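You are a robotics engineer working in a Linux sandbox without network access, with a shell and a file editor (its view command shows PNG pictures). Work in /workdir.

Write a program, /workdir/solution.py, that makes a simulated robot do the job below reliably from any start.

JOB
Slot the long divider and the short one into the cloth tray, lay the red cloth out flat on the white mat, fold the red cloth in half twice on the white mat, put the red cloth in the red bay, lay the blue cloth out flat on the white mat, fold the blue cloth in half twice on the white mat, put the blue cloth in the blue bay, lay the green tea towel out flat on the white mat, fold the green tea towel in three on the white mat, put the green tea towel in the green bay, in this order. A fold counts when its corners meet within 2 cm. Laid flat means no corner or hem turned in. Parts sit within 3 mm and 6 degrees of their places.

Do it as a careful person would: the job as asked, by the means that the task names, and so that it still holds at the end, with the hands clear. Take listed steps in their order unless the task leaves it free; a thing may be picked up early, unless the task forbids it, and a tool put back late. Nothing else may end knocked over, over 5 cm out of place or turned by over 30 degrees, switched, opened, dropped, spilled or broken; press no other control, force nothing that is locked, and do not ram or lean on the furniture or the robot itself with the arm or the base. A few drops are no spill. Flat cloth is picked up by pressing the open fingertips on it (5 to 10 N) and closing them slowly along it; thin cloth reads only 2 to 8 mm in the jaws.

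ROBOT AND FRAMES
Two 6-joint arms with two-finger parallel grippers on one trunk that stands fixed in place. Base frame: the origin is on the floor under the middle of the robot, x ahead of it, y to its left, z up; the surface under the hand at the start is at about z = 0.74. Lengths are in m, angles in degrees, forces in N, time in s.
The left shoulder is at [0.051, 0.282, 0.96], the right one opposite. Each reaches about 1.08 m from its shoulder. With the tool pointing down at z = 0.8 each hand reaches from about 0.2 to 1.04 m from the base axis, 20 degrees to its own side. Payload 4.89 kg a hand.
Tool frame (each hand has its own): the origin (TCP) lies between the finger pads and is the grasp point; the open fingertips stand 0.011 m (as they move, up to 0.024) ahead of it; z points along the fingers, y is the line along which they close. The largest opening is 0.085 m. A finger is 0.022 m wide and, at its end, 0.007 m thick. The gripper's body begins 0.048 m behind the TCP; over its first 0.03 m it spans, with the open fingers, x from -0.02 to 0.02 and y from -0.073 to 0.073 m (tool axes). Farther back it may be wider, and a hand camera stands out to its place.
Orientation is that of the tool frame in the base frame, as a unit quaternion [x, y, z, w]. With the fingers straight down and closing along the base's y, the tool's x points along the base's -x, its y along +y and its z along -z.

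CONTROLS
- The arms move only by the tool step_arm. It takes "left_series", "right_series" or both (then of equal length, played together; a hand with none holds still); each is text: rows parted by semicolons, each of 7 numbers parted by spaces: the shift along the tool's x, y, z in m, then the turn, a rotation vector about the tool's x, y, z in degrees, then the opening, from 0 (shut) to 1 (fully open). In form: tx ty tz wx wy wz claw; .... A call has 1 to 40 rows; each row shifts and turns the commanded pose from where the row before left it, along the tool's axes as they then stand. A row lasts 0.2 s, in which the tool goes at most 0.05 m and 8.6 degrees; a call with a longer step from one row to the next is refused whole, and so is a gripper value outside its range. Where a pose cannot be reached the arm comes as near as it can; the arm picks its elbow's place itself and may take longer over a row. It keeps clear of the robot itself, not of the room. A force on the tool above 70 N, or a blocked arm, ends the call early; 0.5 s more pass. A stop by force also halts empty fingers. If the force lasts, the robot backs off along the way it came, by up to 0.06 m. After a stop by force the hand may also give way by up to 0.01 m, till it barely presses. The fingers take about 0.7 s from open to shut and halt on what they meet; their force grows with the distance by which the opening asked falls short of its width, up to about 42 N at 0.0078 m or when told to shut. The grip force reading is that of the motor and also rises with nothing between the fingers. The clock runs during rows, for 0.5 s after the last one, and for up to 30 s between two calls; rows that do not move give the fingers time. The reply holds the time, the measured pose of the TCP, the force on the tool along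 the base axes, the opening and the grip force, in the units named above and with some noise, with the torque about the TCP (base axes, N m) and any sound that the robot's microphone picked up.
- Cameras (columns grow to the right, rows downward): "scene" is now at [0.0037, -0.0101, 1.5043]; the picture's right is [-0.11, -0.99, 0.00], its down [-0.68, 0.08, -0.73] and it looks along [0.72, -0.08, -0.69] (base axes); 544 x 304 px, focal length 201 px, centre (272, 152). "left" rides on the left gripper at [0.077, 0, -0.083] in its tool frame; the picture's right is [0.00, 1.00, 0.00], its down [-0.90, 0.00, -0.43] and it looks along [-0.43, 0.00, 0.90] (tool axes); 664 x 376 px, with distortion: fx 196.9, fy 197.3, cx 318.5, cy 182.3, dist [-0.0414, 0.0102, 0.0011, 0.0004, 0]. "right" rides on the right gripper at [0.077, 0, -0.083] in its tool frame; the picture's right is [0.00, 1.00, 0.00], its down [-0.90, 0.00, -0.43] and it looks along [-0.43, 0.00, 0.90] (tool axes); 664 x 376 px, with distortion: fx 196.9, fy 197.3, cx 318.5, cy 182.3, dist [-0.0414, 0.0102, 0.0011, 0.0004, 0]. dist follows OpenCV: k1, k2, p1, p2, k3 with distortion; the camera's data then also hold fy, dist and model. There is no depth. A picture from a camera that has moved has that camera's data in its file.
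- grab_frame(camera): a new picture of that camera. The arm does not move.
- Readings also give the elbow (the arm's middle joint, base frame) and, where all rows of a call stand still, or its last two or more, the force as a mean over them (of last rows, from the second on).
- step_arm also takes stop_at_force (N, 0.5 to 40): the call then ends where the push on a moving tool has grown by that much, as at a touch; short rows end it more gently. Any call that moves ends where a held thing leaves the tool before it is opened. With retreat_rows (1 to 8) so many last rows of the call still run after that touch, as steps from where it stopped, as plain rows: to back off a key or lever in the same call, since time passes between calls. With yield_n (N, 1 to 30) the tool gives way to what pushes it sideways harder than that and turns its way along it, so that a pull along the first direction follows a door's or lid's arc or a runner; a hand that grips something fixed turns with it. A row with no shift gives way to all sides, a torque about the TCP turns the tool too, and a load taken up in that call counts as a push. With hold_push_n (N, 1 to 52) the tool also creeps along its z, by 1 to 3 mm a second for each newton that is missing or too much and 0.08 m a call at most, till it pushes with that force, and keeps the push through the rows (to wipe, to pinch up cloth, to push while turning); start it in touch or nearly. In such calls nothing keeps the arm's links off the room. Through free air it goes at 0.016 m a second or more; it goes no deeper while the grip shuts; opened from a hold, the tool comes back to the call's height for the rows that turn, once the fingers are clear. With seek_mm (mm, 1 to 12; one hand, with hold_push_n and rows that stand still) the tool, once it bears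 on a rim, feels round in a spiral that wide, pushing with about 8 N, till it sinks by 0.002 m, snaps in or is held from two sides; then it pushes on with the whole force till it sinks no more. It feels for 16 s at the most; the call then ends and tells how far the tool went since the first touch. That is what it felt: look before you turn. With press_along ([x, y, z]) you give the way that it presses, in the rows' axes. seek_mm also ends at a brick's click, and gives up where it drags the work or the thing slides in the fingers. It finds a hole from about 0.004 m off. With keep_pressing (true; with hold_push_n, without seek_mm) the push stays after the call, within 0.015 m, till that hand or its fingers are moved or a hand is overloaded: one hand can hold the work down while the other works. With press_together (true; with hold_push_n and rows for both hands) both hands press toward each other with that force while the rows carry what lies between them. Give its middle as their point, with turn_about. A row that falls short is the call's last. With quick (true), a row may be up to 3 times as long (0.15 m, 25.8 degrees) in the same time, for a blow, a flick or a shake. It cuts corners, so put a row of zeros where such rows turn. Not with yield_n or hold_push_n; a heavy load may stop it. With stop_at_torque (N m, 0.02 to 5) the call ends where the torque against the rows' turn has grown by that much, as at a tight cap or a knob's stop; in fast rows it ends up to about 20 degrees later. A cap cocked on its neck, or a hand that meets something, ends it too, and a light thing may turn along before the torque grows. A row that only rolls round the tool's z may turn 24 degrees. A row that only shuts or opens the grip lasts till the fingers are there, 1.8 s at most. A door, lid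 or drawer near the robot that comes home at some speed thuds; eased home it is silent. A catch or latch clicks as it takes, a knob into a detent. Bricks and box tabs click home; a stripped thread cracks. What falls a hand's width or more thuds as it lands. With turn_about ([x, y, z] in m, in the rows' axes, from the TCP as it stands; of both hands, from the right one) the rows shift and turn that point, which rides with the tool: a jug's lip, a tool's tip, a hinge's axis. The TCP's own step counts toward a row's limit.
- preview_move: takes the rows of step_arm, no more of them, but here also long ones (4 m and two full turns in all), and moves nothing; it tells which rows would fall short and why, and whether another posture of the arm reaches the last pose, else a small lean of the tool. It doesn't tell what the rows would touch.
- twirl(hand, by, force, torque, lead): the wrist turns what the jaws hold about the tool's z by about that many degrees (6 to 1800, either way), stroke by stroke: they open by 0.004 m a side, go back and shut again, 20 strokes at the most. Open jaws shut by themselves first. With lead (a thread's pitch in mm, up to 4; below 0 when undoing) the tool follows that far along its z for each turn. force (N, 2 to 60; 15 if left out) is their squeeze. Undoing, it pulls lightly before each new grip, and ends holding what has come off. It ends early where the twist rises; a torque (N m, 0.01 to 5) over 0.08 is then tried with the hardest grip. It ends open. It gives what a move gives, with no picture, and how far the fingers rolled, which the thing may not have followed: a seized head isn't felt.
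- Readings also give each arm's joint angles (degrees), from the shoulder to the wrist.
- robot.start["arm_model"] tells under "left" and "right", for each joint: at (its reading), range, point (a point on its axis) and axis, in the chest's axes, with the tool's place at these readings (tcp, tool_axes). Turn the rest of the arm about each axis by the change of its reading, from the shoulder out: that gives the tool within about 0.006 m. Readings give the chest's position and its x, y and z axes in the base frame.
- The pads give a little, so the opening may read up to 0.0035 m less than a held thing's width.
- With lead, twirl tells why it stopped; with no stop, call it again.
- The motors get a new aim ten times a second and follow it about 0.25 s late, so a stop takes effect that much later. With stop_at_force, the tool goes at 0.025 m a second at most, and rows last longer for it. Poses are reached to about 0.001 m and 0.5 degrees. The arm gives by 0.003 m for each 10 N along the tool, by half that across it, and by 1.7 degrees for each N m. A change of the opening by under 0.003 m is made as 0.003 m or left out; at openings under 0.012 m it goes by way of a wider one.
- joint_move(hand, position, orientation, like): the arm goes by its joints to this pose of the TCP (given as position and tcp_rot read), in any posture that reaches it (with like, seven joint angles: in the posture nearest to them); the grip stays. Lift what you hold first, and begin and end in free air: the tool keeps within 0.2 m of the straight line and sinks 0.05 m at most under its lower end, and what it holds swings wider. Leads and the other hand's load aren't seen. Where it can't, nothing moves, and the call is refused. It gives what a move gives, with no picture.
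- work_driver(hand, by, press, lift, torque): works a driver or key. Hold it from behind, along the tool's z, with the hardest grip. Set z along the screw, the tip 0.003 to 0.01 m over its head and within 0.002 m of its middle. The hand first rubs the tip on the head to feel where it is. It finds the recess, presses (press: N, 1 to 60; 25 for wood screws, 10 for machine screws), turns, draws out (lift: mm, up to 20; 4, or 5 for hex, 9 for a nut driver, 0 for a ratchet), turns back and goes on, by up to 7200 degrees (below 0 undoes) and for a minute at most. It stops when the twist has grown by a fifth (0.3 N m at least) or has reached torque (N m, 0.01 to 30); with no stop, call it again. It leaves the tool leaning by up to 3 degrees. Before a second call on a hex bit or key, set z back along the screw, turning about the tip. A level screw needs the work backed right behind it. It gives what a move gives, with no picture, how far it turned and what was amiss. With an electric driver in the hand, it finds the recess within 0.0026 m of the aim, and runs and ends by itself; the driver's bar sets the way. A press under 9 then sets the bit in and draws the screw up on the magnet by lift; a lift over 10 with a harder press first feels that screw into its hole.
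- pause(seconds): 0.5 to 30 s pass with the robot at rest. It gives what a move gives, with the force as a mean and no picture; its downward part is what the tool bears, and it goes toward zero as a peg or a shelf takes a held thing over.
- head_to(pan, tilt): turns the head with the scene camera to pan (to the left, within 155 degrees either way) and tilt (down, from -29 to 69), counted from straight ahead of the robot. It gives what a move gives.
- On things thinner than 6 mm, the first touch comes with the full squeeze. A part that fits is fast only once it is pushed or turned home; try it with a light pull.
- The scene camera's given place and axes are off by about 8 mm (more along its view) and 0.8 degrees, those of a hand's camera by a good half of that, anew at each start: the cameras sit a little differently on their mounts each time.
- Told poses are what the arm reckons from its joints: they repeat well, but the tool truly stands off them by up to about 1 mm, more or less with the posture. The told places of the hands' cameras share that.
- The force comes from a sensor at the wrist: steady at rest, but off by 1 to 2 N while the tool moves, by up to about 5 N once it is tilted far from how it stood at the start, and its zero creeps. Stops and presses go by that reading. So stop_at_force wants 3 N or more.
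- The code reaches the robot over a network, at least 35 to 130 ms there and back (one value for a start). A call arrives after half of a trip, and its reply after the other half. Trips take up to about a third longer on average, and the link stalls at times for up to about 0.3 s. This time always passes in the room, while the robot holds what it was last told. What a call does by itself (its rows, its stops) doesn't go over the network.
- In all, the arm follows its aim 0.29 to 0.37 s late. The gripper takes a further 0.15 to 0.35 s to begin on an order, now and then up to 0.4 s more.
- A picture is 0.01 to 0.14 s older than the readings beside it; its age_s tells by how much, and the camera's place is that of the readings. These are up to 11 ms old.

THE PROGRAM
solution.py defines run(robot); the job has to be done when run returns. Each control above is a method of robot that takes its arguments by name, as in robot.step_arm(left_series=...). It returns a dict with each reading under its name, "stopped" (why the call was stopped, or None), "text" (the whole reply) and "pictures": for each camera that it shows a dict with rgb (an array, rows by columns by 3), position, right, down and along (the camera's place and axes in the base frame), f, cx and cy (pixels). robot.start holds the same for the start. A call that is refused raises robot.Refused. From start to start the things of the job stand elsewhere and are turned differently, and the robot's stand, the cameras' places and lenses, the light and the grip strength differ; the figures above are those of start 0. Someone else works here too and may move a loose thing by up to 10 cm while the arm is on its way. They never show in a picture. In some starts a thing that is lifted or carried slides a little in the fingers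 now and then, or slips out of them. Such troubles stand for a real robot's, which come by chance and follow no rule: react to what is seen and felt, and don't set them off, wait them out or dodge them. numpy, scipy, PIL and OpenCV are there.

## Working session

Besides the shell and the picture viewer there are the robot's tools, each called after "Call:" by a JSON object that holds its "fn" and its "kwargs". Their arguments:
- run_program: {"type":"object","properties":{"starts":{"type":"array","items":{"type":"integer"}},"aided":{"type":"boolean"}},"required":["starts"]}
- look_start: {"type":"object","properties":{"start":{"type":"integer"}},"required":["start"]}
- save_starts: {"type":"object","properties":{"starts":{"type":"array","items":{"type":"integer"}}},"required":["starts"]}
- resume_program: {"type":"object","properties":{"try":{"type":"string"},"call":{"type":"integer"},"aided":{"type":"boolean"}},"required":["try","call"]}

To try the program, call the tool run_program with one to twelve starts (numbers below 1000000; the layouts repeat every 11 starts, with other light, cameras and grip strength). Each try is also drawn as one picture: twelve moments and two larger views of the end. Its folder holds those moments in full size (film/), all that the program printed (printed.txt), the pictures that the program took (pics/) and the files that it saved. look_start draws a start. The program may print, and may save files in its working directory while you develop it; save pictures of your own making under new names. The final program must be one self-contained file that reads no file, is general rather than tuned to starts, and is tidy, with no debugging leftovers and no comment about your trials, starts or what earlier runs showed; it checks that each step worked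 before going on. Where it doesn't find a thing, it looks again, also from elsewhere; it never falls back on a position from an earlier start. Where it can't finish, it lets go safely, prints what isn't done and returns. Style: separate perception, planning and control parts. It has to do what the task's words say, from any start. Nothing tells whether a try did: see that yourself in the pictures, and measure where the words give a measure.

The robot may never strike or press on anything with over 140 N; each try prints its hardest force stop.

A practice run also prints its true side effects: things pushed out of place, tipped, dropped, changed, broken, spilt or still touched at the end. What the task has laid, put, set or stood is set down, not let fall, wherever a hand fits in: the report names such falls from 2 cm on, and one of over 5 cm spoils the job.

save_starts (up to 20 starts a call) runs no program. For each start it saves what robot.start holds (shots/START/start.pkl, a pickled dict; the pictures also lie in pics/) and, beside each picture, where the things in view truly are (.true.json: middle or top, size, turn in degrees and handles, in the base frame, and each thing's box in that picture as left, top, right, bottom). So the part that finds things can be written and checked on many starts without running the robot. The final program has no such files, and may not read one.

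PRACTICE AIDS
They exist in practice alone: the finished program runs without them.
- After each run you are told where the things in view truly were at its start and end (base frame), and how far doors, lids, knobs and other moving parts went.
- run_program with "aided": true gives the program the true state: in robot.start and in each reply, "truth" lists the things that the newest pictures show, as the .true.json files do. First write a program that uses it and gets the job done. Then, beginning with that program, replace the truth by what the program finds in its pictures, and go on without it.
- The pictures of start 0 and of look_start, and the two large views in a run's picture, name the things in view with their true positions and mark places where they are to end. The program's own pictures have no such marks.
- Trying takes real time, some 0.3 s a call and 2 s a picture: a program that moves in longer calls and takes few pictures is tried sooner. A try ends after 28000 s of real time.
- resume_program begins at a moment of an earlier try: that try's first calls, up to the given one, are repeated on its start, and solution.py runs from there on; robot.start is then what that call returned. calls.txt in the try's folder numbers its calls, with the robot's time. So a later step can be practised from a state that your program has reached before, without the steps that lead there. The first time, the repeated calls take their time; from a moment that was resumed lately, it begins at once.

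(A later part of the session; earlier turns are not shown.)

```bash
cd /workdir; cat dev/p0_head.py dev/p1_geom.py dev/p2_cam.py dev/p2b_cloth.py
```

```text
"""Slots two dividers into a tray, then spreads, folds and stows three cloths with a two-armed robot.

The file has five parts: geometry, perception, planning, control and the job itself.
Lengths are in metres and angles in degrees, in the robot's base frame.
"""
import itertools
from dataclasses import dataclass

import cv2
import numpy as np
from scipy import ndimage, optimize
from scipy.spatial.transform import Rotation

SIDES = ("left", "right")
UP = np.array([0.0, 0.0, 1.0])
MAX_OPENING = 0.085
CAMERA_PLACE = np.array([0.077, 0.0, -0.083])       # a hand's camera in its tool frame


class Setback(Exception):
    """A step did not work; it may be tried again."""


class Impasse(Setback):
    """A step cannot be done, and trying again would only do harm."""


# ======================================================================================
# Geometry
# ======================================================================================

def other_side(side):
    return SIDES[side == "left"]


def unit(v):
    v = np.asarray(v, float)
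    return v / (np.linalg.norm(v, axis=-1, keepdims=True) + 1e-12)


def length(v):
    return float(np.linalg.norm(v))


def at_height(xy, z):
    return np.array([xy[0], xy[1], z], float)


def heading(angle):
    """The level unit vector at this angle from the base's x axis."""
    return np.array([np.cos(np.radians(angle)), np.sin(np.radians(angle)), 0.0])


def bearing(v):
    return float(np.degrees(np.arctan2(v[1], v[0])))


def wrap(angle, period=360.0):
    return (angle + period / 2) % period - period / 2


def left_of(v):
    """A plane vector turned by a quarter turn anticlockwise."""
    return np.array([-v[1], v[0]])


def turn(axis, angle):
    return Rotation.from_rotvec(unit(axis) * angle, degrees=True).as_matrix()


def tool_down(yaw=0.0, pitch=0.0, roll=0.0):
    """Fingers down with the camera behind them as seen along yaw; pitch swings the fingers ahead, roll to the left."""
    return Rotation.from_euler("ZYX", [yaw, -pitch, roll], degrees=True).as_matrix() @ np.diag([-1.0, 1.0, -1.0])


def finger_reach(claw):
    """How far the fingertips stand ahead of the TCP at this opening."""
    return np.sqrt(0.057 ** 2 - (claw * MAX_OPENING / 2 - 0.006) ** 2) - 0.0325


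def touch_height(R, claw=0.4):
    """How high the TCP stands over a surface when the fingertips touch it."""
    return finger_reach(claw) * abs(R[2, 2]) + 0.009 * abs(R[2, 0]) + 0.006 * abs(R[2, 1])


@dataclass
class Pose:
    p: np.ndarray
    R: np.ndarray

    def __matmul__(self, other):
        if isinstance(other, Pose):
            return Pose(self.p + self.R @ other.p, self.R @ other.R)
        return np.asarray(other, float) @ self.R.T + self.p

    def inverse(self):
        return Pose(-self.R.T @ self.p, self.R.T)

    def shifted(self, shift):
        return Pose(self.p + shift, self.R)

    def raised(self, height):
        return self.shifted(height * UP)

    def backed(self, distance):
        return self.shifted(-distance * self.R[:, 2])

    def angle_to(self, other):
        return float(np.degrees(np.arccos(np.clip((np.trace(self.R.T @ other.R) - 1) / 2, -1, 1))))

    def towards(self, other, share):
        spin = Rotation.from_matrix(self.R.T @ other.R).as_rotvec()
        return Pose(self.p + share * (other.p - self.p), self.R @ Rotation.from_rotvec(share * spin).as_matrix())


@dataclass
class Posture:
    """How an arm stands: the reach it has to spare, its wrist angles and a hull of balls round its links."""
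    slack: float
    wrist_pitch: float
    wrist_bend: float
    wrist_roll: float
    balls: np.ndarray
    radii: np.ndarray


class ArmModel:
    """Closed-form posture of a six-joint arm with three parallel middle axes, elbow up."""

    HAND_BALLS = np.array([[0, 0, -0.25, 0.048], [0, 0, -0.20, 0.045], [0, 0, -0.15, 0.045], [0, 0, -0.10, 0.042],
                           [0.075, 0, -0.10, 0.03], [0, 0.035, -0.055, 0.025], [0, -0.035, -0.055, 0.025],
                           [0, 0, -0.01, 0.02]])

    def __init__(self, model, chest):
        points, axes = np.array(model["point"]) + chest, np.array(model["axis"])
        across = unit(axes[1])

        def in_plane(v):
            return length(v - across * (v @ across))

        self.base = points[0]
        self.upper = in_plane(points[3] - points[1])
        self.fore = in_plane(points[4] - points[3])
        self.offset = float((points[5] - self.base) @ across)
        self.wrist = abs(float((points[6] - points[5]) @ axes[5]))
        self.hand = abs(float((np.array(model["tcp"]) + chest - points[5]) @ axes[6]))

    def posture(self, pose):
        axis = pose.R[:, 2]
        centre = pose.p - self.hand * axis
        out = (centre - self.base)[:2]
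        swing = np.arctan2(out[1], out[0]) - np.arcsin(np.clip(self.offset / max(length(out), 1e-6), -1, 1))
        ahead = np.array([np.cos(swing), np.sin(swing), 0.0])
        across = np.array([-ahead[1], ahead[0], 0.0])
        link = np.cross(axis, across)
        bend = float(np.degrees(np.arcsin(min(1.0, length(link)))))
        link = unit(link)
        knuckle = centre - self.wrist * link
        forearm_end = knuckle - self.offset * across
        r, z = (forearm_end - self.base) @ ahead, forearm_end[2] - self.base[2]
        span = np.hypot(r, z)
        lift = np.arctan2(z, r) + np.arccos(
            np.clip((self.upper ** 2 + span ** 2 - self.fore ** 2) / (2 * self.upper * span), -1, 1))
        elbow = self.base + self.upper * (np.cos(lift) * ahead + np.sin(lift) * UP)
        forearm = forearm_end - elbow
        pitch = np.degrees(np.arctan2(-forearm[2], forearm @ ahead) + np.arctan2(link[2], link @ ahead)) + 90
        roll = np.degrees(np.arctan2(np.cross(link, pose.R[:, 0]) @ axis, -link @ pose.R[:, 0]))
        balls = np.vstack([np.linspace(self.base, elbow, 5) + self.offset * across,
                           np.linspace(elbow, forearm_end, 6), knuckle, pose @ self.HAND_BALLS[:, :3]])
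        radii = np.r_[[0.075] * 4, 0.088, 0.075, [0.05] * 4, 0.068, 0.06, self.HAND_BALLS[:, 3]]
        slack = min(self.upper + self.fore - span, span - 0.22)
        return Posture(float(slack), float(pitch), bend, float(roll), balls, radii)


def gap_between(a, b):
    """The free distance between two arms' postures."""
    apart = np.linalg.norm(a.balls[:, None] - b.balls[None], axis=2)
    return float((apart - a.radii[:, None] - b.radii[None]).min())


# ======================================================================================
# Perception
# ======================================================================================

def white_balanced(rgb):
    """The picture scaled so that the whitest of its bright surfaces reads 200 in each channel."""
    coarse = cv2.blur(rgb, (7, 7))[::3, ::3].reshape(-1, 3).astype(float)
    bright = coarse[coarse.min(axis=1) >= 0.78 * np.percentile(coarse.min(axis=1), 97)]
    coolness = bright[:, 2] / (bright[:, 0] + 1)
    plain = coolness <= 1.2 * np.percentile(coolness, 25)
    white = np.median(bright[plain & (coolness >= np.percentile(coolness[plain], 80))], axis=0)
    return (rgb * (200 / np.maximum(white, 20))).astype(np.float32)


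class Picture:
    """A picture with its camera model; mount corrects the told place of the camera in its own axes."""

    def __init__(self, data, mount=None):
        self.rgb = white_balanced(np.asarray(data["rgb"]))
        axes = np.array([data["right"], data["down"], data["along"]], float).T
        self.told = Pose(np.array(data["position"], float), Rotation.from_matrix(axes).as_matrix())
        self.pose = self.told if mount is None else self.told @ mount
        self.focal = np.array([data["f"], data.get("fy", data["f"])], float)
        self.centre = np.array([data["cx"], data["cy"]], float)
        self.dist = np.array(data.get("dist", [0.0] * 5), float)

    def _distort(self, q):
        k1, k2, p1, p2, k3 = self.dist
        x, y = q[..., 0], q[..., 1]
        r2 = np.minimum(x * x + y * y, 5.0)
        gain = 1 + r2 * (k1 + r2 * (k2 + r2 * k3))
        return np.stack([x * gain + 2 * p1 * x * y + p2 * (r2 + 2 * x * x),
                         y * gain + p1 * (r2 + 2 * y * y) + 2 * p2 * x * y], -1)

    def project(self, points, pose=None):
        pose = pose or self.pose
        local = (np.asarray(points, float) - pose.p) @ pose.R
        return self._distort(local[..., :2] / np.maximum(local[..., 2:], 1e-4)) * self.focal + self.centre

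    def rays(self, pixels):
        seen = (np.asarray(pixels, float) - self.centre) / self.focal
        q = seen.copy()
        for _ in range(12):
            q += seen - self._distort(q)
        return unit(np.concatenate([q, np.ones_like(q[..., :1])], -1)) @ self.pose.R.T

    def on_plane(self, pixels, z):
        rays = self.rays(pixels)
        return self.pose.p + rays * ((z - self.pose.p[2]) / np.minimum(rays[..., 2:], -1e-3))

    def sample(self, image, points, outside=0.0):
        """The values of an image of this picture's size where these points (rows by columns by 3) show."""
        px = self.project(points).astype(np.float32)
        return cv2.remap(image.astype(np.float32), px[..., 0], px[..., 1], cv2.INTER_LINEAR,
                         borderMode=cv2.BORDER_CONSTANT, borderValue=(outside,) * 4)


class Grid:
    """A square raster on a level plane; rows run along x and columns along y."""

    def __init__(self, centre, half, cell):
        self.cell = cell
        self.count = int(round(2 * half / cell))
        self.origin = np.asarray(centre[:2], float) - half

    def points(self, z):
        x, y = np.meshgrid(np.arange(self.count), np.arange(self.count), indexing="ij")
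        return np.stack([self.origin[0] + x * self.cell, self.origin[1] + y * self.cell, np.full(x.shape, z)], -1)

    def to_world(self, pixels):
        return self.origin + np.asarray(pixels, float)[..., ::-1] * self.cell

    def to_pixels(self, xy):
        return ((np.asarray(xy, float)[..., :2] - self.origin) / self.cell)[..., ::-1]

    def pick(self, image, xy):
        px = np.clip(np.round(self.to_pixels(xy)).astype(int), 0, self.count - 1)
        return image[px[..., 1], px[..., 0]]


def colour_score(rgb, colour):
    """How strongly each pixel of a white-balanced picture shows red, green or blue; above 1 it counts as that colour."""
    r, g, b = np.moveaxis(cv2.GaussianBlur(rgb, (0, 0), 0.7), -1, 0)
    if colour == "red":
        return (r - np.maximum(g, b) - 1.5 * np.maximum(g - b - 0.06 * r, 0)) / (8 + 0.24 * np.minimum(r, 95))
    if colour == "green":
        return (g - np.maximum(r, 0.5 * (r + b)) - 2 * np.maximum(b - g, 0)) / (4 + 0.14 * np.minimum(g, 70))
    return (b - 0.5 * (r + g) - 2 * np.maximum(g - b, 0)) / (6 + 0.15 * np.minimum(b, 90))


# --- Cloth ---------------------------------------------------------------------------

FREE_ROWS = 195     # a hand's picture shows no part of its own open gripper above this row


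def unhidden(picture):
    """Where a hand's picture is not covered by its own black gripper."""
    bright = cv2.GaussianBlur(picture.rgb.max(axis=2), (0, 0), 1.0)
    tinted = np.maximum.reduce([colour_score(picture.rgb, c) for c in ("red", "green", "blue")]) > 1
    hidden = (bright < 110) & ~tinted
    hidden[:FREE_ROWS] = False
    hidden = cv2.morphologyEx(hidden.astype(np.uint8), cv2.MORPH_OPEN, np.ones((5, 5), np.uint8))
    return cv2.dilate(hidden, np.ones((7, 7), np.uint8)) == 0


def colour_map(pictures, colour, grid, z):
    """The colour's score on a level plane: the least of the pictures that show a place, 0 where none does."""
    points = grid.points(z)
    scores = [np.where(p.sample(unhidden(p), points) > 0.99, p.sample(colour_score(p.rgb, colour), points), np.inf)
              for p in pictures]
    score = np.min(scores, axis=0)
    return np.where(np.isfinite(score), score, 0.0), np.isfinite(score)


@dataclass
class Vertex:
    """A place where an outline turns left, by so many degrees."""
    index: int
    at: np.ndarray
    turn: float

    @property
    def likeness(self):
        """From 0 to 1, how likely it is one of the cloth's own corners."""
        return float(np.interp(self.turn, [30, 45, 70, 110], [0.1, 0.3, 0.8, 1.0]))


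class Outline:
    """The outline of a cloth seen from above, as points 1 mm apart that run anticlockwise."""

    def __init__(self, mask, grid, whole):
        self.mask, self.grid, self.whole = mask, grid, whole
        contour = max(cv2.findContours(mask.astype(np.uint8), cv2.RETR_EXTERNAL, cv2.CHAIN_APPROX_NONE)[0], key=len)
        points = ndimage.gaussian_filter1d(grid.to_world(contour[:, 0]), 1.5, axis=0, mode="wrap")
        if cv2.contourArea(points.astype(np.float32), oriented=True) < 0:
            points = points[::-1]
        points = np.vstack([points, points[:1]])
        run = np.r_[0, np.cumsum(np.linalg.norm(np.diff(points, axis=0), axis=1))]
        marks = np.arange(0, run[-1], 0.001)
        self.points = np.stack([np.interp(marks, run, points[:, k]) for k in (0, 1)], -1)
        self.area = float(mask.sum()) * grid.cell ** 2
        self.centre = grid.to_world(np.argwhere(mask).mean(axis=0)[::-1])

    def point(self, index):
        return self.points[index % len(self.points)]

    def stretch(self, first, last):
        """The points from one index to another, going round."""
        return self.point(first + np.arange((last - first) % len(self.points) + 1))

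    def nearest(self, xy):
        return self.points[np.argmin(np.linalg.norm(self.points - xy, axis=1))]

    def covers(self, xy):
        return self.grid.pick(self.mask, xy)

    def inner(self, depth):
        """Places 4 mm apart that lie at least this deep inside, or else the deepest."""
        deep = ndimage.distance_transform_edt(self.mask)[::4, ::4] * self.grid.cell
        return self.grid.to_world(4 * np.argwhere(deep >= min(depth, deep.max()))[:, ::-1])

    def vertices(self):
        def turning(step):
            ahead, behind = ((way * (np.roll(self.points, -way * step, axis=0) - self.points)) @ [1, 1j] for way in (1, -1))
            return np.angle(ahead / behind, deg=True)

        wide = turning(22)
        sharp = wide + 0.5 * turning(9)
        peaks = (sharp == ndimage.maximum_filter1d(sharp, 41, mode="wrap")) & (wide > 28)
        return [Vertex(int(k), self.points[k], float(wide[k])) for k in np.flatnonzero(peaks)]

    def box(self):
        """The corners, anticlockwise, of the smallest rectangle round the outline."""
        corners = cv2.boxPoints(cv2.minAreaRect(self.points.astype(np.float32) * 1000)).astype(float) / 1000
        return corners if left_of(corners[1] - corners[0]) @ (corners[2] - corners[1]) > 0 else corners[::-1]

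    def quad(self):
        """The four corners, anticlockwise, of the straight-sided shape that fits the outline best."""
        corners = self.box()
        for _ in range(2):
            along = unit(np.roll(corners, -1, axis=0) - corners)
            nearest = np.argmin([abs((self.points - c) @ left_of(u)) for c, u in zip(corners, along)], axis=0)
            lines = []
            for k in range(4):
                part = self.points[nearest == k]
                part = part[len(part) // 10:] if len(part) > 10 else corners[[k, (k + 1) % 4]]
                fit = cv2.fitLine((part * 1000).astype(np.float32), cv2.DIST_HUBER, 0, 0.01, 0.01)[:, 0].astype(float)
                lines.append((fit[2:] / 1000, fit[:2] if abs(fit[:2] @ along[k]) > 0.9 else along[k]))
            corners = np.array([p + u * ((q - p) @ left_of(v)) / (u @ left_of(v))
                                for (p, u), (q, v) in zip(lines[-1:] + lines[:-1], lines)])
        return corners


def find_outline(pictures, colour, near, z, shun=None):
    """The largest patch of this colour around a place, leaving out the places that shun tells; None if there is none."""
    grid = Grid(near, 0.3, 0.001)
    score, seen = colour_map(pictures, colour, grid, z)
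    mask = score > 1
    if shun is not None:
        mask &= ~shun(grid.points(z))
    mask = cv2.morphologyEx(mask.astype(np.uint8), cv2.MORPH_CLOSE, np.ones((3, 3), np.uint8))
    labels, count = ndimage.label(ndimage.binary_fill_holes(mask))
    if count == 0:
        return None
    index = np.arange(1, count + 1)
    areas = ndimage.sum(mask, labels, index) * grid.cell ** 2
    away = np.linalg.norm(np.array(ndimage.center_of_mass(labels > 0, labels, index)) - grid.count / 2, axis=1) * grid.cell
    best = int(np.argmax(areas * np.exp(-(away / 0.2) ** 2)))
    if areas[best] < 0.003:
        return None
    mask = labels == best + 1
    seen[[0, -1]] = seen[:, [0, -1]] = False
    rim = cv2.dilate(mask.astype(np.uint8), np.ones((5, 5), np.uint8)) > 0
    return Outline(mask, grid, whole=(rim & ~mask & ~seen).sum() < 25)



def side_lengths(corners):
    return np.linalg.norm(np.roll(corners, -1, axis=0) - corners, axis=1)


def long_side_first(corners):
    return np.roll(corners, -int(side_lengths(corners) @ [1, -1, 1, -1] < 0), axis=0)


def near_side_first(corners):
    """The corners in the order near left, near right, far right, far left."""
    return np.roll(corners, -int(np.argmin((corners + np.roll(corners, -1, axis=0))[:, 0])), axis=0)


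def long_bearing(corners):
    a, b, c, d = long_side_first(corners)
    return bearing(b - a + c - d)


@dataclass
class Flaw:
    """A place where a nearly flat cloth falls short of its rectangle by depth: a corner or hem is turned in, or pleated."""
    kind: str
    at: np.ndarray
    outward: np.ndarray
    depth: float


def find_flaws(outline, size, leeway=0.0):
    """The flaws of a cloth that should lie as a rectangle of this size (long, short)."""
    corners, flaws = long_side_first(outline.quad()), []
    for k, (a, b) in enumerate(zip(corners, np.roll(corners, -1, axis=0))):
        along, nearest = unit(b - a), outline.nearest(a)
        if length(a - nearest) > 0.012 + leeway:
            flaws.append(Flaw("corner", nearest, unit(a - nearest), length(a - nearest)))
        lack = size[k % 2] - length(b - a)
        if lack > 0.017 + leeway:
            flaws += [Flaw("hem", end + 0.04 * left_of(along), way * along, lack) for end, way in ((a, -1), (b, 1))]
        marks = np.linspace(a, b, 13)[3:-3]
        dents = [length(mark - outline.nearest(mark)) * (not outline.covers(mark)) for mark in marks]
        if max(dents) > 0.009 + leeway:
            flaws.append(Flaw("hem", outline.nearest(marks[np.argmax(dents)]), -left_of(along), max(dents)))
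    return flaws


def lies_as(outline, size, over=0.012):
    """Whether a cloth covers a rectangle of this size (long, short) and nothing sticks out by more than over."""
    excess = side_lengths(long_side_first(outline.box()))[:2] - size
    return excess.max() < over and excess.min() > -0.02 and outline.area > 0.86 * size[0] * size[1]
```

```bash
cd /workdir; cat dev/p3b_cloth.py dev/p3c_moves.py
```

```text
# --- Holds on cloth ------------------------------------------------------------------

LAYER = 0.001           # the thickness of one layer of cloth
ONE_PLY = 0.0029        # a ridge of a single layer reads less than this in the jaws


@dataclass
class Cloth:
    """A cloth with its sizes (long, short): flat, and after each fold."""
    name: str
    colour: str
    sizes: tuple

    @property
    def size(self):
        return self.sizes[0]

    @property
    def square(self):
        return self.size[0] == self.size[1]

    def openness(self, outline):
        return outline.area / (self.size[0] * self.size[1])


HALVED_TWICE = ((0.245, 0.245), (0.245, 0.1225), (0.1225, 0.1225))
CLOTHS = (Cloth("red cloth", "red", HALVED_TWICE), Cloth("blue cloth", "blue", HALVED_TWICE),
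          Cloth("green tea towel", "green", ((0.345, 0.245), (0.245, 0.115))))


@dataclass
class Pinch:
    """How cloth is pinched up: how far inside its edge, from what opening, sliding how far inwards, pressing how hard."""
    inset: float
    claw: float
    slide: float
    press: float


HEM_PINCH = Pinch(0.015, 0.45, 0.015, 7.0)
TOP_PINCH = Pinch(0.03, 0.3, 0.0, 2.5)          # takes only the upper of two layers
DEEP_PINCH = Pinch(0.028, 0.55, 0.0, 8.0)
CORNER_PINCH = Pinch(0.026, 0.45, 0.0, 6.0)
CREASE_PINCH = Pinch(0.018, 0.4, 0.0, 6.0)
STACK_PINCH = Pinch(0.032, 0.5, 0.0, 10.0)


@dataclass
class Hold:
    """One or two places by which to lift a cloth, so that it hangs by drop and can be drawn down towards outward."""
    kind: str
    places: tuple
    outward: np.ndarray
    drop: float
    pinch: Pinch
    promise: float = 1.0

    @property
    def ridge(self):
        return self.outward if self.kind == "corner" else left_of(self.outward)

    @property
    def middle(self):
        return np.mean(self.places, axis=0)


def edge_hold(outline, first, last, cloth, pinch):
    """The Hold by both ends of a stretch of the outline, promising by how straight that is; None if it cannot be a hem."""
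    edge = outline.stretch(first, last)
    span, inward = length(edge[-1] - edge[0]), left_of(unit(edge[-1] - edge[0]))
    depths = (edge - edge[0]) @ inward
    if span < 0.12 or len(edge) * 0.001 > 1.35 * span or abs(depths).max() > 0.045:
        return None
    places = []
    for run in (edge[14:60], edge[:-14][::-1][:46]):
        roomy = outline.covers(run + (pinch.inset + 0.02) * inward)
        places.append(run[np.argmax(roomy) if roomy.any() else -1] + pinch.inset * inward)
    drop = cloth.size[span > cloth.size[1] + 0.015] - pinch.inset
    return Hold("hem", tuple(places), -inward, drop, pinch, np.interp(-depths.min(), [0.01, 0.04], [1, 0.15]))


def hem_holds(outline, cloth, pinch):
    """Holds by two vertices that may be neighbouring corners, or by one and a place along its hem."""
    def like_hem(span, hem):
        return np.interp(span / hem, [0.5, 0.8, 0.98, 1.05], [0.25, 1, 1, 0.03])

    vertices, (long, short), holds = outline.vertices(), cloth.size, []
    for a, b in itertools.permutations(vertices, 2):
        hold, span = edge_hold(outline, a.index, b.index, cloth, pinch), length(b.at - a.at)
        if hold:
            fits = max(0.8 * like_hem(span, short), like_hem(span, long) * (cloth.square or span > short + 0.005))
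            hold.promise *= a.likeness * b.likeness * fits
            holds.append(hold)
    for vertex, ends in itertools.product(vertices, ((0, 185), (-185, 0))):
        hold = edge_hold(outline, vertex.index + ends[0], vertex.index + ends[1], cloth, pinch)
        if hold:
            hold.promise *= 0.2 * vertex.likeness
            holds.append(hold)
    return holds


def corner_holds(outline, cloth, promise):
    """Holds with one hand by a vertex; the cloth then hangs out to its opposite corner."""
    cells, holds = outline.inner(0.001), []
    for vertex in outline.vertices():
        outward = unit(vertex.at - cells[np.linalg.norm(cells - vertex.at, axis=1) < 0.04].mean(axis=0))
        holds.append(Hold("corner", (vertex.at - CORNER_PINCH.inset * outward,), outward, np.hypot(*cloth.size) - 0.03,
                          CORNER_PINCH, promise * vertex.likeness))
    return holds


def crease_hold(corners, share, drop):
    """The Hold by both ends of a crease that runs across a cloth at this share of the way from its first side."""
    a0, a1, b1, b0 = corners
    ends = a0 + share * (b0 - a0), a1 + share * (b1 - a1)
    along = unit(ends[1] - ends[0])
    return Hold("crease", (ends[0] + CREASE_PINCH.inset * along, ends[1] - CREASE_PINCH.inset * along), left_of(along),
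                drop, CREASE_PINCH)


def side_facing(corners, direction):
    """The middle and the outward normal of that side of a shape which faces this way."""
    ends = np.roll(corners, -1, axis=0)
    k = int(np.argmax([-left_of(unit(b - a)) @ direction for a, b in zip(corners, ends)]))
    return (corners[k] + ends[k]) / 2, -left_of(unit(ends[k] - corners[k]))


def lies_in_bay(outline, cloth, bay):
    """Whether a cloth lies folded between the walls of its bay."""
    x, y, _ = abs(bay.inverse() @ np.c_[outline.points, np.zeros(len(outline.points))]).max(axis=0)
    return x < TRAY_HALF / 2 + 0.004 and y < TRAY_HALF / (1 + cloth.square) + 0.004 and lies_as(outline, cloth.sizes[-1], 0.018)


# --- Moves with cloth ----------------------------------------------------------------

def nearest_leg(points, place):
    """The index of the point that comes next for something at this place on the way through the points."""
    misses = [length(place - a) + length(b - place) - length(b - a) for a, b in zip(points, points[1:])]
    return int(np.argmin(misses)) + 1 if misses and min(misses) < 0.01 else 0


@dataclass
class Step:
    """Where the hands that hold a cloth are: their middle, the fingertips' height, how far they have turned and swung."""
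    middle: np.ndarray
    z: float
    spin: float = 0.0
    tilt: tuple = (0.0, 0.0)


@dataclass
class Course:
    """The steps up to where a cloth hangs and the steps down from there."""
    cost: float
    rise: list
    fall: list


@dataclass
class Move:
    """A hold with the poses in which the hands pinch it and the course along which they take it."""
    hold: Hold
    rig: "Rig"
    course: Course
    cost: float


@dataclass
class Comb:
    """One hand holds a cloth down while the other one's shut fingertips sweep along the stroke with this press."""
    spots: dict
    sweeper: str
    stroke: np.ndarray
    press: float


@dataclass
class Slide:
    """One hand presses on a cloth and takes it over the table through these poses."""
    side: str
    poses: list
    spin: float


class Rig:
    """The hands that hold a cloth, moved as one."""

    def __init__(self, reach, spots):
        self.reach, self.spots = reach, spots
        self.middle = np.mean([pose.p[:2] for pose in spots.values()], axis=0)
        self.span = 2 * length(next(iter(spots.values())).p[:2] - self.middle)

    def widened(self, span):
        return Rig(self.reach, {side: spot.shifted(at_height(unit(spot.p[:2] - self.middle) * (span - self.span) / 2, 0))
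                                for side, spot in self.spots.items()})

    def attitude(self, side, step):
        return swung(step.tilt) @ turn(UP, step.spin) @ self.spots[side].R

    def poses(self, step):
        """The hands' poses, leant where they must be, or None if the arms cannot take them."""
        poses = {}
        for side, spot in self.spots.items():
            xy = step.middle + turn(UP, step.spin)[:2, :2] @ (spot.p[:2] - self.middle)
            pose = Pose(at_height(xy, step.z), self.attitude(side, step))
            for _ in range(2):
                pose = pose and self.reach.lean(side, Pose(at_height(xy, step.z + touch_height(pose.R)), pose.R), 0.008)
            if pose is None:
                return None
            poses[side] = pose
        return poses if len(poses) == 1 or self.reach.apart(poses) > 0.018 else None

    def path(self, steps):
        """The poses for a list of steps, or None if one cannot be taken or a wrist would overturn."""
        path, last = [], None
        for step in steps:
            poses = self.poses(step)
            if poses is None:
                return None
            rolls = np.array([self.reach.arms[s].posture(p).wrist_roll for s, p in poses.items()])
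            if last is not None and abs(rolls - last).max() > 120:
                return None
            path.append(poses)
            last = rolls
        return path


def carried(start, goal, z, spin):
    """Steps at one height from one place to another while turning."""
    count = max(2, int(abs(spin) / 20) + 1, int(length(goal - start) / 0.08) + 1)
    return [Step(start + (goal - start) * k / count, z, spin * k / count) for k in range(1, count + 1)]


class ClothPlanner:
    """Chooses how the hands pinch a hold and along which course they take it."""

    def __init__(self, reach, bench):
        self.reach, self.bench = reach, bench

    def place_for(self, cloth):
        """Where on the mat a cloth is best worked: drawn to the left where the left arm would else have far to go."""
        room = (self.bench.mat_size[1] - cloth.size[0]) / 2 - 0.008
        return self.bench.mat + np.clip(-0.15 - self.bench.mat[1], 0, room) * heading(self.bench.yaw + 90)[:2]

    def pinch_poses(self, side, place, hold):
        """(cost, pose, posture) for pinching up the ridge of a hold at one of its places, the best first."""
        found, z = [], self.bench.height_at(place)
        skews = (0,) if hold.kind == "crease" else (0, 12, -12, 24, -24)
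        for skew, flip, pitch in itertools.product(skews, (0, 180), (0, 10, -10, 20, -20, 30, -30, 40, -40)):
            R = tool_down(bearing(hold.ridge) + skew + flip, pitch)
            pose = Pose(at_height(place, z + touch_height(R, hold.pinch.claw)), R)
            if self.reach.fits(side, pose) and self.reach.fits(side, pose.backed(0.05)):
                posture = self.reach.arms[side].posture(pose)
                found.append(((skew / 25) ** 2 + (pitch / 35) ** 2 + (posture.wrist_roll / 400) ** 2, pose, posture))
        return sorted(found, key=lambda option: option[0])

    def pinch_choices(self, hold, sides):
        """(cost, poses, wrist rolls) for the given hands at the places of a hold, the best first."""
        places = dict(zip(sides, hold.places))
        options = [self.pinch_poses(side, place, hold)[:36] for side, place in places.items()]
        choices = []
        for both in itertools.product(*options):
            if len(both) == 1 or gap_between(both[0][2], both[1][2]) > 0.025:
                choices.append((sum(o[0] for o in both), dict(zip(places, (o[1] for o in both))),
                                np.array([o[2].wrist_roll for o in both])))
        return sorted(choices, key=lambda choice: choice[0])

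    def fit(self, hold, courses, tries=3, leeway=50.0):
        """The cheapest Move along one of these courses, or None; leaning a hand by leeway at the end costs 1."""
        best = None
        for sides in itertools.permutations(SIDES, len(hold.places)):
            choices = self.pinch_choices(hold, sides)
            for course in sorted(courses, key=lambda course: course.cost):
                last = course.fall[-1]
                for pinch_cost, spots, _ in [c for c in choices if abs(c[2] + last.spin).max() < 175][:tries]:
                    if best and course.cost + pinch_cost >= best.cost:
                        break
                    rig = Rig(self.reach, spots)
                    path = rig.path(course.fall[::-1]) and rig.path(course.rise + course.fall)
                    if path:
                        leaning = max(p.angle_to(Pose(p.p, rig.attitude(s, last))) for s, p in path[-1].items())
                        total = course.cost + pinch_cost + (leaning / leeway) ** 2
                        if best is None or total < best.cost:
                            best = Move(hold, rig, course, total)
        return best

    def widest(self, move, span):
        """The rig of a move widened as far towards this span as its course allows."""
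        rigs = (move.rig.widened(trial) for trial in np.arange(span, move.rig.span, -0.025))
        return next((rig for rig in rigs if rig.path(move.course.rise[-1:] + move.course.fall)), move.rig)

    def laying(self, hold, body, centre, draws):
        """Courses that lift a cloth, turn it and draw it down round this centre; draws gives the cost of each bearing.

        Drawn away from the robot, it is pulled up over the table's edge, which strips open what is tucked under.
        """
        bench, z, hang, both = self.bench, self.bench.mat_z, hold.drop - 0.01, len(hold.places) == 2
        top = z + hang + 0.03
        over = np.array([np.clip(body[0], bench.edge_x + 0.08, bench.mat[0]), body[1]])
        over = (over + hold.middle) / 2 if over[0] < hold.middle[0] else over
        rise = [Step(hold.middle + (over - hold.middle) * k ** 2, z + (top - z) * k) for k in (0.15, 0.4, 0.7, 1.0)]
        for (draw, cost), aside in itertools.product(draws.items(), (0.0, 0.04)):
            spin, ahead = wrap(bench.yaw + draw - bearing(hold.outward)), heading(bench.yaw + draw)[:2]
            stripped = both and abs(draw) <= 30
            end = centre + [0, aside] + ahead * (hold.drop / 2 - 0.018)
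            start = end - ahead * ((end[0] - bench.edge_x + 0.06) / ahead[0] if stripped else hang + 0.07 * both)
            tray_side = min(start[1], end[1]) - 0.12 * abs(ahead[0])
            start, end = (place + [0, max(0.0, bench.mat[1] - 0.17 - tray_side)] for place in (start, end))
            down, run, knee = (0.07, 0.15, 0.08) if stripped else (-0.012, 0.03 + 0.07 * both, 0.028)
            fall = [Step(start, z + hang - down, spin)]
            fall += [Step(place, height, spin) for place, height in zip(np.linspace(start + ahead * run, end - 0.04 * ahead, 4),
                                                                        np.linspace(z + hang - knee, z + 0.022, 4))]
            if abs(spin) < 150 or not both:
                yield Course(cost + 10 * aside + (spin / 150) ** 2, rise,
                             carried(over, start, top, spin) + fall + [Step(end, z + 0.009, spin)])

    def halving(self, hold):
        """Courses that lift a cloth by a crease through its middle and draw it up, doubled, over the table's edge."""
        z, middle, hang, ahead = self.bench.mat_z, hold.middle, hold.drop, hold.outward
        end = np.array([self.bench.mat[0], middle[1]])
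        run = (end[0] - self.bench.edge_x + 0.03) / ahead[0]
        rise = [Step(middle, z + hang + 0.025)] + carried(middle, end - run * ahead, z + hang + 0.025, 0.0)
        for roll in (50, 35):
            fall = [Step(end - rest * ahead, z + height, 0.0, -ahead * roll * share) for rest, height, share in
                    ((run, hang - 0.035, 0.1), (run - 0.06, hang - 0.045, 0.5), (0.05, 0.03, 0.9), (0.0, 0.008, 1.0))]
            yield Course((50 - roll) / 15, rise, fall)

    def pleating(self, hold):
        """Courses that lift a crease a third of the way along a cloth and lay it on the far hem, which stays down."""
        z, middle, ahead, free = self.bench.mat_z, hold.middle, hold.outward, hold.drop
        for roll in (50, 35):
            steps = [Step(middle + ahead * ((2 * free + 0.016) * run + 0.024 * np.sin(np.radians(roll * share))),
                          z + free * height, 0.0, -ahead * roll * share)
                     for run, height, share in ((0.04, 0.2, 0), (0.2, 0.6, 0), (0.42, 0.86, 0.2), (0.6, 0.82, 0.4),
                                                (0.8, 0.54, 0.7), (0.94, 0.26, 0.9), (1.0, 0.08, 1))]
            yield Course((50 - roll) / 15, steps[:-1], steps[-1:])

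    def pressing_poses(self, side, place, yaws, tilts):
        """(cost, pose, posture) for shut fingertips on a place, the best first; yaws gives the cost of each bearing."""
        found = []
        for (yaw, cost), tilt in itertools.product(yaws.items(), tilts):
            R = tilted(yaw, tilt)
            pose = Pose(at_height(place, self.bench.height_at(place) + touch_height(R, 0.0)), R)
            if self.reach.fits(side, pose) and self.reach.fits(side, pose.backed(0.05)):
                posture = self.reach.arms[side].posture(pose)
                found.append((cost + (length(tilt) / 25) ** 2 + (posture.wrist_roll / 300) ** 2, pose, posture))
        return sorted(found, key=lambda option: option[0])[:24]

    def combing(self, outline, flaw, press):
        """The Comb that sweeps outwards over a flaw, or None."""
        out, options = flaw.outward, []
        start = flaw.at - max(flaw.depth + 0.03, 0.07 * (flaw.kind == "hem")) * out
        stroke = at_height(flaw.at + (flaw.depth + 0.012) * out - start, 0)
        across = {bearing(out) + flip + skew: (skew / 40) ** 2 for flip in (90, -90) for skew in (0, 20, -20, 45, -45)}
        for (pinner, sweeper), away in itertools.product(itertools.permutations(SIDES), (0.16, 0.13, 0.1)):
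            if outline.covers(start - (away + 0.015) * out):
                far = {side: unit(start - self.reach.arms[side].base[:2]) for side in SIDES}
                pins = self.pressing_poses(pinner, start - away * out, dict.fromkeys(range(0, 360, 45), 0.0),
                                           [0 * out, 18 * out, 30 * out, 20 * far[pinner], 35 * far[pinner]])
                sweeps = self.pressing_poses(sweeper, start, across, [0 * out, -15 * out, 15 * far[sweeper], 30 * far[sweeper]])
                options += [(0.4 * pin[0] + sweep[0], {pinner: pin[1], sweeper: sweep[1]}, sweeper) for sweep in sweeps
                            if self.reach.fits(sweeper, sweep[1].shifted(stroke))
                            for pin in pins if gap_between(pin[2], sweep[2]) > 0.025]
        return Comb(*min(options, key=lambda option: option[0])[1:], stroke, press) if options else None

    def sliding(self, place, along, steps, layers=1):
        """The Slide that starts at a place, with the fingers open along this bearing, and goes through the steps, or None."""
        z, options = self.bench.height_at(place) + LAYER * (layers - 1) + touch_height(tool_down(), 1.0), []
        for side, flip in itertools.product(SIDES, (90, -90)):
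            poses = [Pose(at_height(step.middle, z), tool_down(along + flip + step.spin)) for step in [Step(place, z)] + steps]
            rolls = np.array([self.reach.arms[side].posture(pose).wrist_roll for pose in poses])
            if all(self.reach.fits(side, pose) for pose in poses) and abs(np.diff(rolls)).max() < 120:
                options.append((abs(rolls).max() / 600 + length(place - self.reach.arms[side].base[:2]), side, poses))
        return Slide(*min(options, key=lambda option: option[0])[1:], steps[-1].spin) if options else None

    def askew(self, corners, cloth):
        """The least turn that squares a cloth with the mat, its long side along the mat's."""
        return wrap(self.bench.yaw + 90 - long_bearing(corners), 90 if cloth.square else 180)

    def shifting(self, corners, centre, spin=0.0):
        """The Slide that takes a cloth to this centre while turning it, or None."""
        middle = corners.mean(axis=0)
        return self.sliding(middle, long_bearing(corners), carried(middle, centre, 0.0, spin))

    def overhanging(self, corners, cloth, flaw):
        """The Slide that takes a flaw out over the table's edge and back, or None; only a square cloth bears turning."""
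        bench, middle = self.bench, corners.mean(axis=0)
        facing = wrap(bench.yaw + 180 - bearing(flaw.outward))
        spin = np.sign(facing) * max(0.0, abs(facing) - 20 * (flaw.kind == "corner")) * cloth.square
        if abs(facing - spin) > 60:
            return None
        place, spun = middle - 0.025 * flaw.outward, turn(UP, spin)[:2, :2]
        inside = bench.mat + [0.02, 0] + spun @ (place - middle)
        tip = spun @ (flaw.at - flaw.depth * flaw.outward - place)
        outside = np.array([max(bench.edge_x - 0.035 - tip[0], bench.edge_x + 0.055), inside[1]])
        last = spin + self.askew((corners - middle) @ spun.T, cloth)
        home = self.place_for(cloth) + turn(UP, last)[:2, :2] @ (place - middle)
        steps = carried(place, inside, 0.0, spin) + [Step(outside, 0.0, spin), Step(inside, 0.0, spin), Step(home, 0.0, last)]
        return self.sliding(place, long_bearing(corners), steps)

    def presenting(self, corners, facing, layers):
        """The Slide that brings the side of a folded cloth which faces this way out over the table's edge, or None."""
        middle, (edge, outward) = corners.mean(axis=0), side_facing(corners, facing)
        goal = np.array([self.bench.edge_x - JUT + length(edge - middle), middle[1]])
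        least, slides = wrap(self.bench.yaw + 180 - bearing(outward)), []
        if layers == 2 and abs(least) > 45:
            goal[1] += np.clip(-0.05 - middle[1], -0.04, 0.055)
        for spin in [least] + [least - 360 * np.sign(least)] * int(abs(least) > 135):
            turned = np.array([max(goal[0] + 0.035, middle[0] - 0.03), middle[1]])
            steps = carried(middle, turned, 0.0, spin - np.clip(spin, -25, 25)) if abs(spin) > 25 else []
            slides.append(self.sliding(middle, long_bearing(corners), steps + [Step(goal, 0.0, spin)], layers))
        return next(filter(None, slides), None)

    def first_fold(self, corners, cloth):
        """The Move that halves a flat square cloth, or lays a long one in three away from the tray; or None."""
        if cloth.square:
            hold = crease_hold(near_side_first(corners), 1 / 2, cloth.size[0] / 2 - 0.016)
            return self.fit(hold, list(self.halving(hold)), tries=8)
        hold = crease_hold(np.roll(near_side_first(corners), -1, axis=0), 1 / 3, cloth.size[0] / 3 - 0.016)
        return self.fit(hold, list(self.pleating(hold)), tries=12)

    def handier(self, corners):
        """The Slide that takes a cloth a little nearer and turns it to face the robot, or None."""
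        middle = corners.mean(axis=0)
        spin = wrap(bearing(middle) - long_bearing(corners), 90)
        return self.shifting(corners, middle + 0.015 * unit([0.4, 0.0] - middle), np.clip(spin, -15, 15))

    def parting(self, outline, other, park):
        """(Move, pin) for one hand to take another cloth off towards park while the other holds this one down, or None."""
        bench, grips, pins = self.bench, other.inner(0.02), outline.inner(0.018)
        gaps = np.array([length(place - outline.nearest(place)) for place in grips])
        place = grips[np.argmin(abs(gaps - 0.045) + 0.1 * np.linalg.norm(grips - outline.centre, axis=1))]
        away = unit(park - outline.nearest(place))
        goal = place + away * max(0.13, (park - place) @ away)
        hold = Hold("corner", (place,), -away, 0.1, CORNER_PINCH)
        course = Course(0.0, [Step(place + 0.06 * away, bench.mat_z + 0.06)],
                        carried(place + 0.06 * away, goal, bench.mat_z + 0.14, 0.0) + [Step(goal, bench.mat_z + 0.045)])
        for apart, side in itertools.product((0.13, 0.16, 0.2), SIDES):
            pin = pins[np.argmin(abs(np.linalg.norm(pins - place, axis=1) - apart) + 0.3 * (pins - place) @ away)]
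            holding = self.pressing_poses(other_side(side), pin, dict.fromkeys(range(0, 360, 45), 0.0), [0 * away, 20 * away])
            for (_, spot, posture), (_, pose, held) in itertools.product(self.pinch_poses(side, place, hold)[:20], holding):
                rig = Rig(self.reach, {side: spot})
                path = gap_between(posture, held) > 0.025 and rig.path(course.rise + course.fall)
                if path and all(self.reach.apart({**poses, other_side(side): pose}) > 0.02 for poses in path):
                    return Move(hold, rig, course, 0.0), {other_side(side): pose}
        return None

    def over_tray(self, outline, tray):
        """A pose of the right hand over that part of a cloth on the tray which lies farthest from walls and dividers."""
        places = outline.inner(0.02)
        x, y, _ = (tray.inverse() @ np.c_[places, np.zeros(len(places))]).T
        free = np.minimum.reduce([abs(x), abs(np.maximum(abs(x), abs(y)) - TRAY_HALF), np.where(x < 0, abs(y), 1.0)])
        place = at_height(places[np.argmax(free)], tray.p[2] + 0.1)
        poses = [Pose(place, tool_down(yaw)) for yaw in (0, 45, -45, 90, -90)]
        return next((pose for pose in poses if self.reach.fits("right", pose.raised(-0.08))), poses[0])
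```

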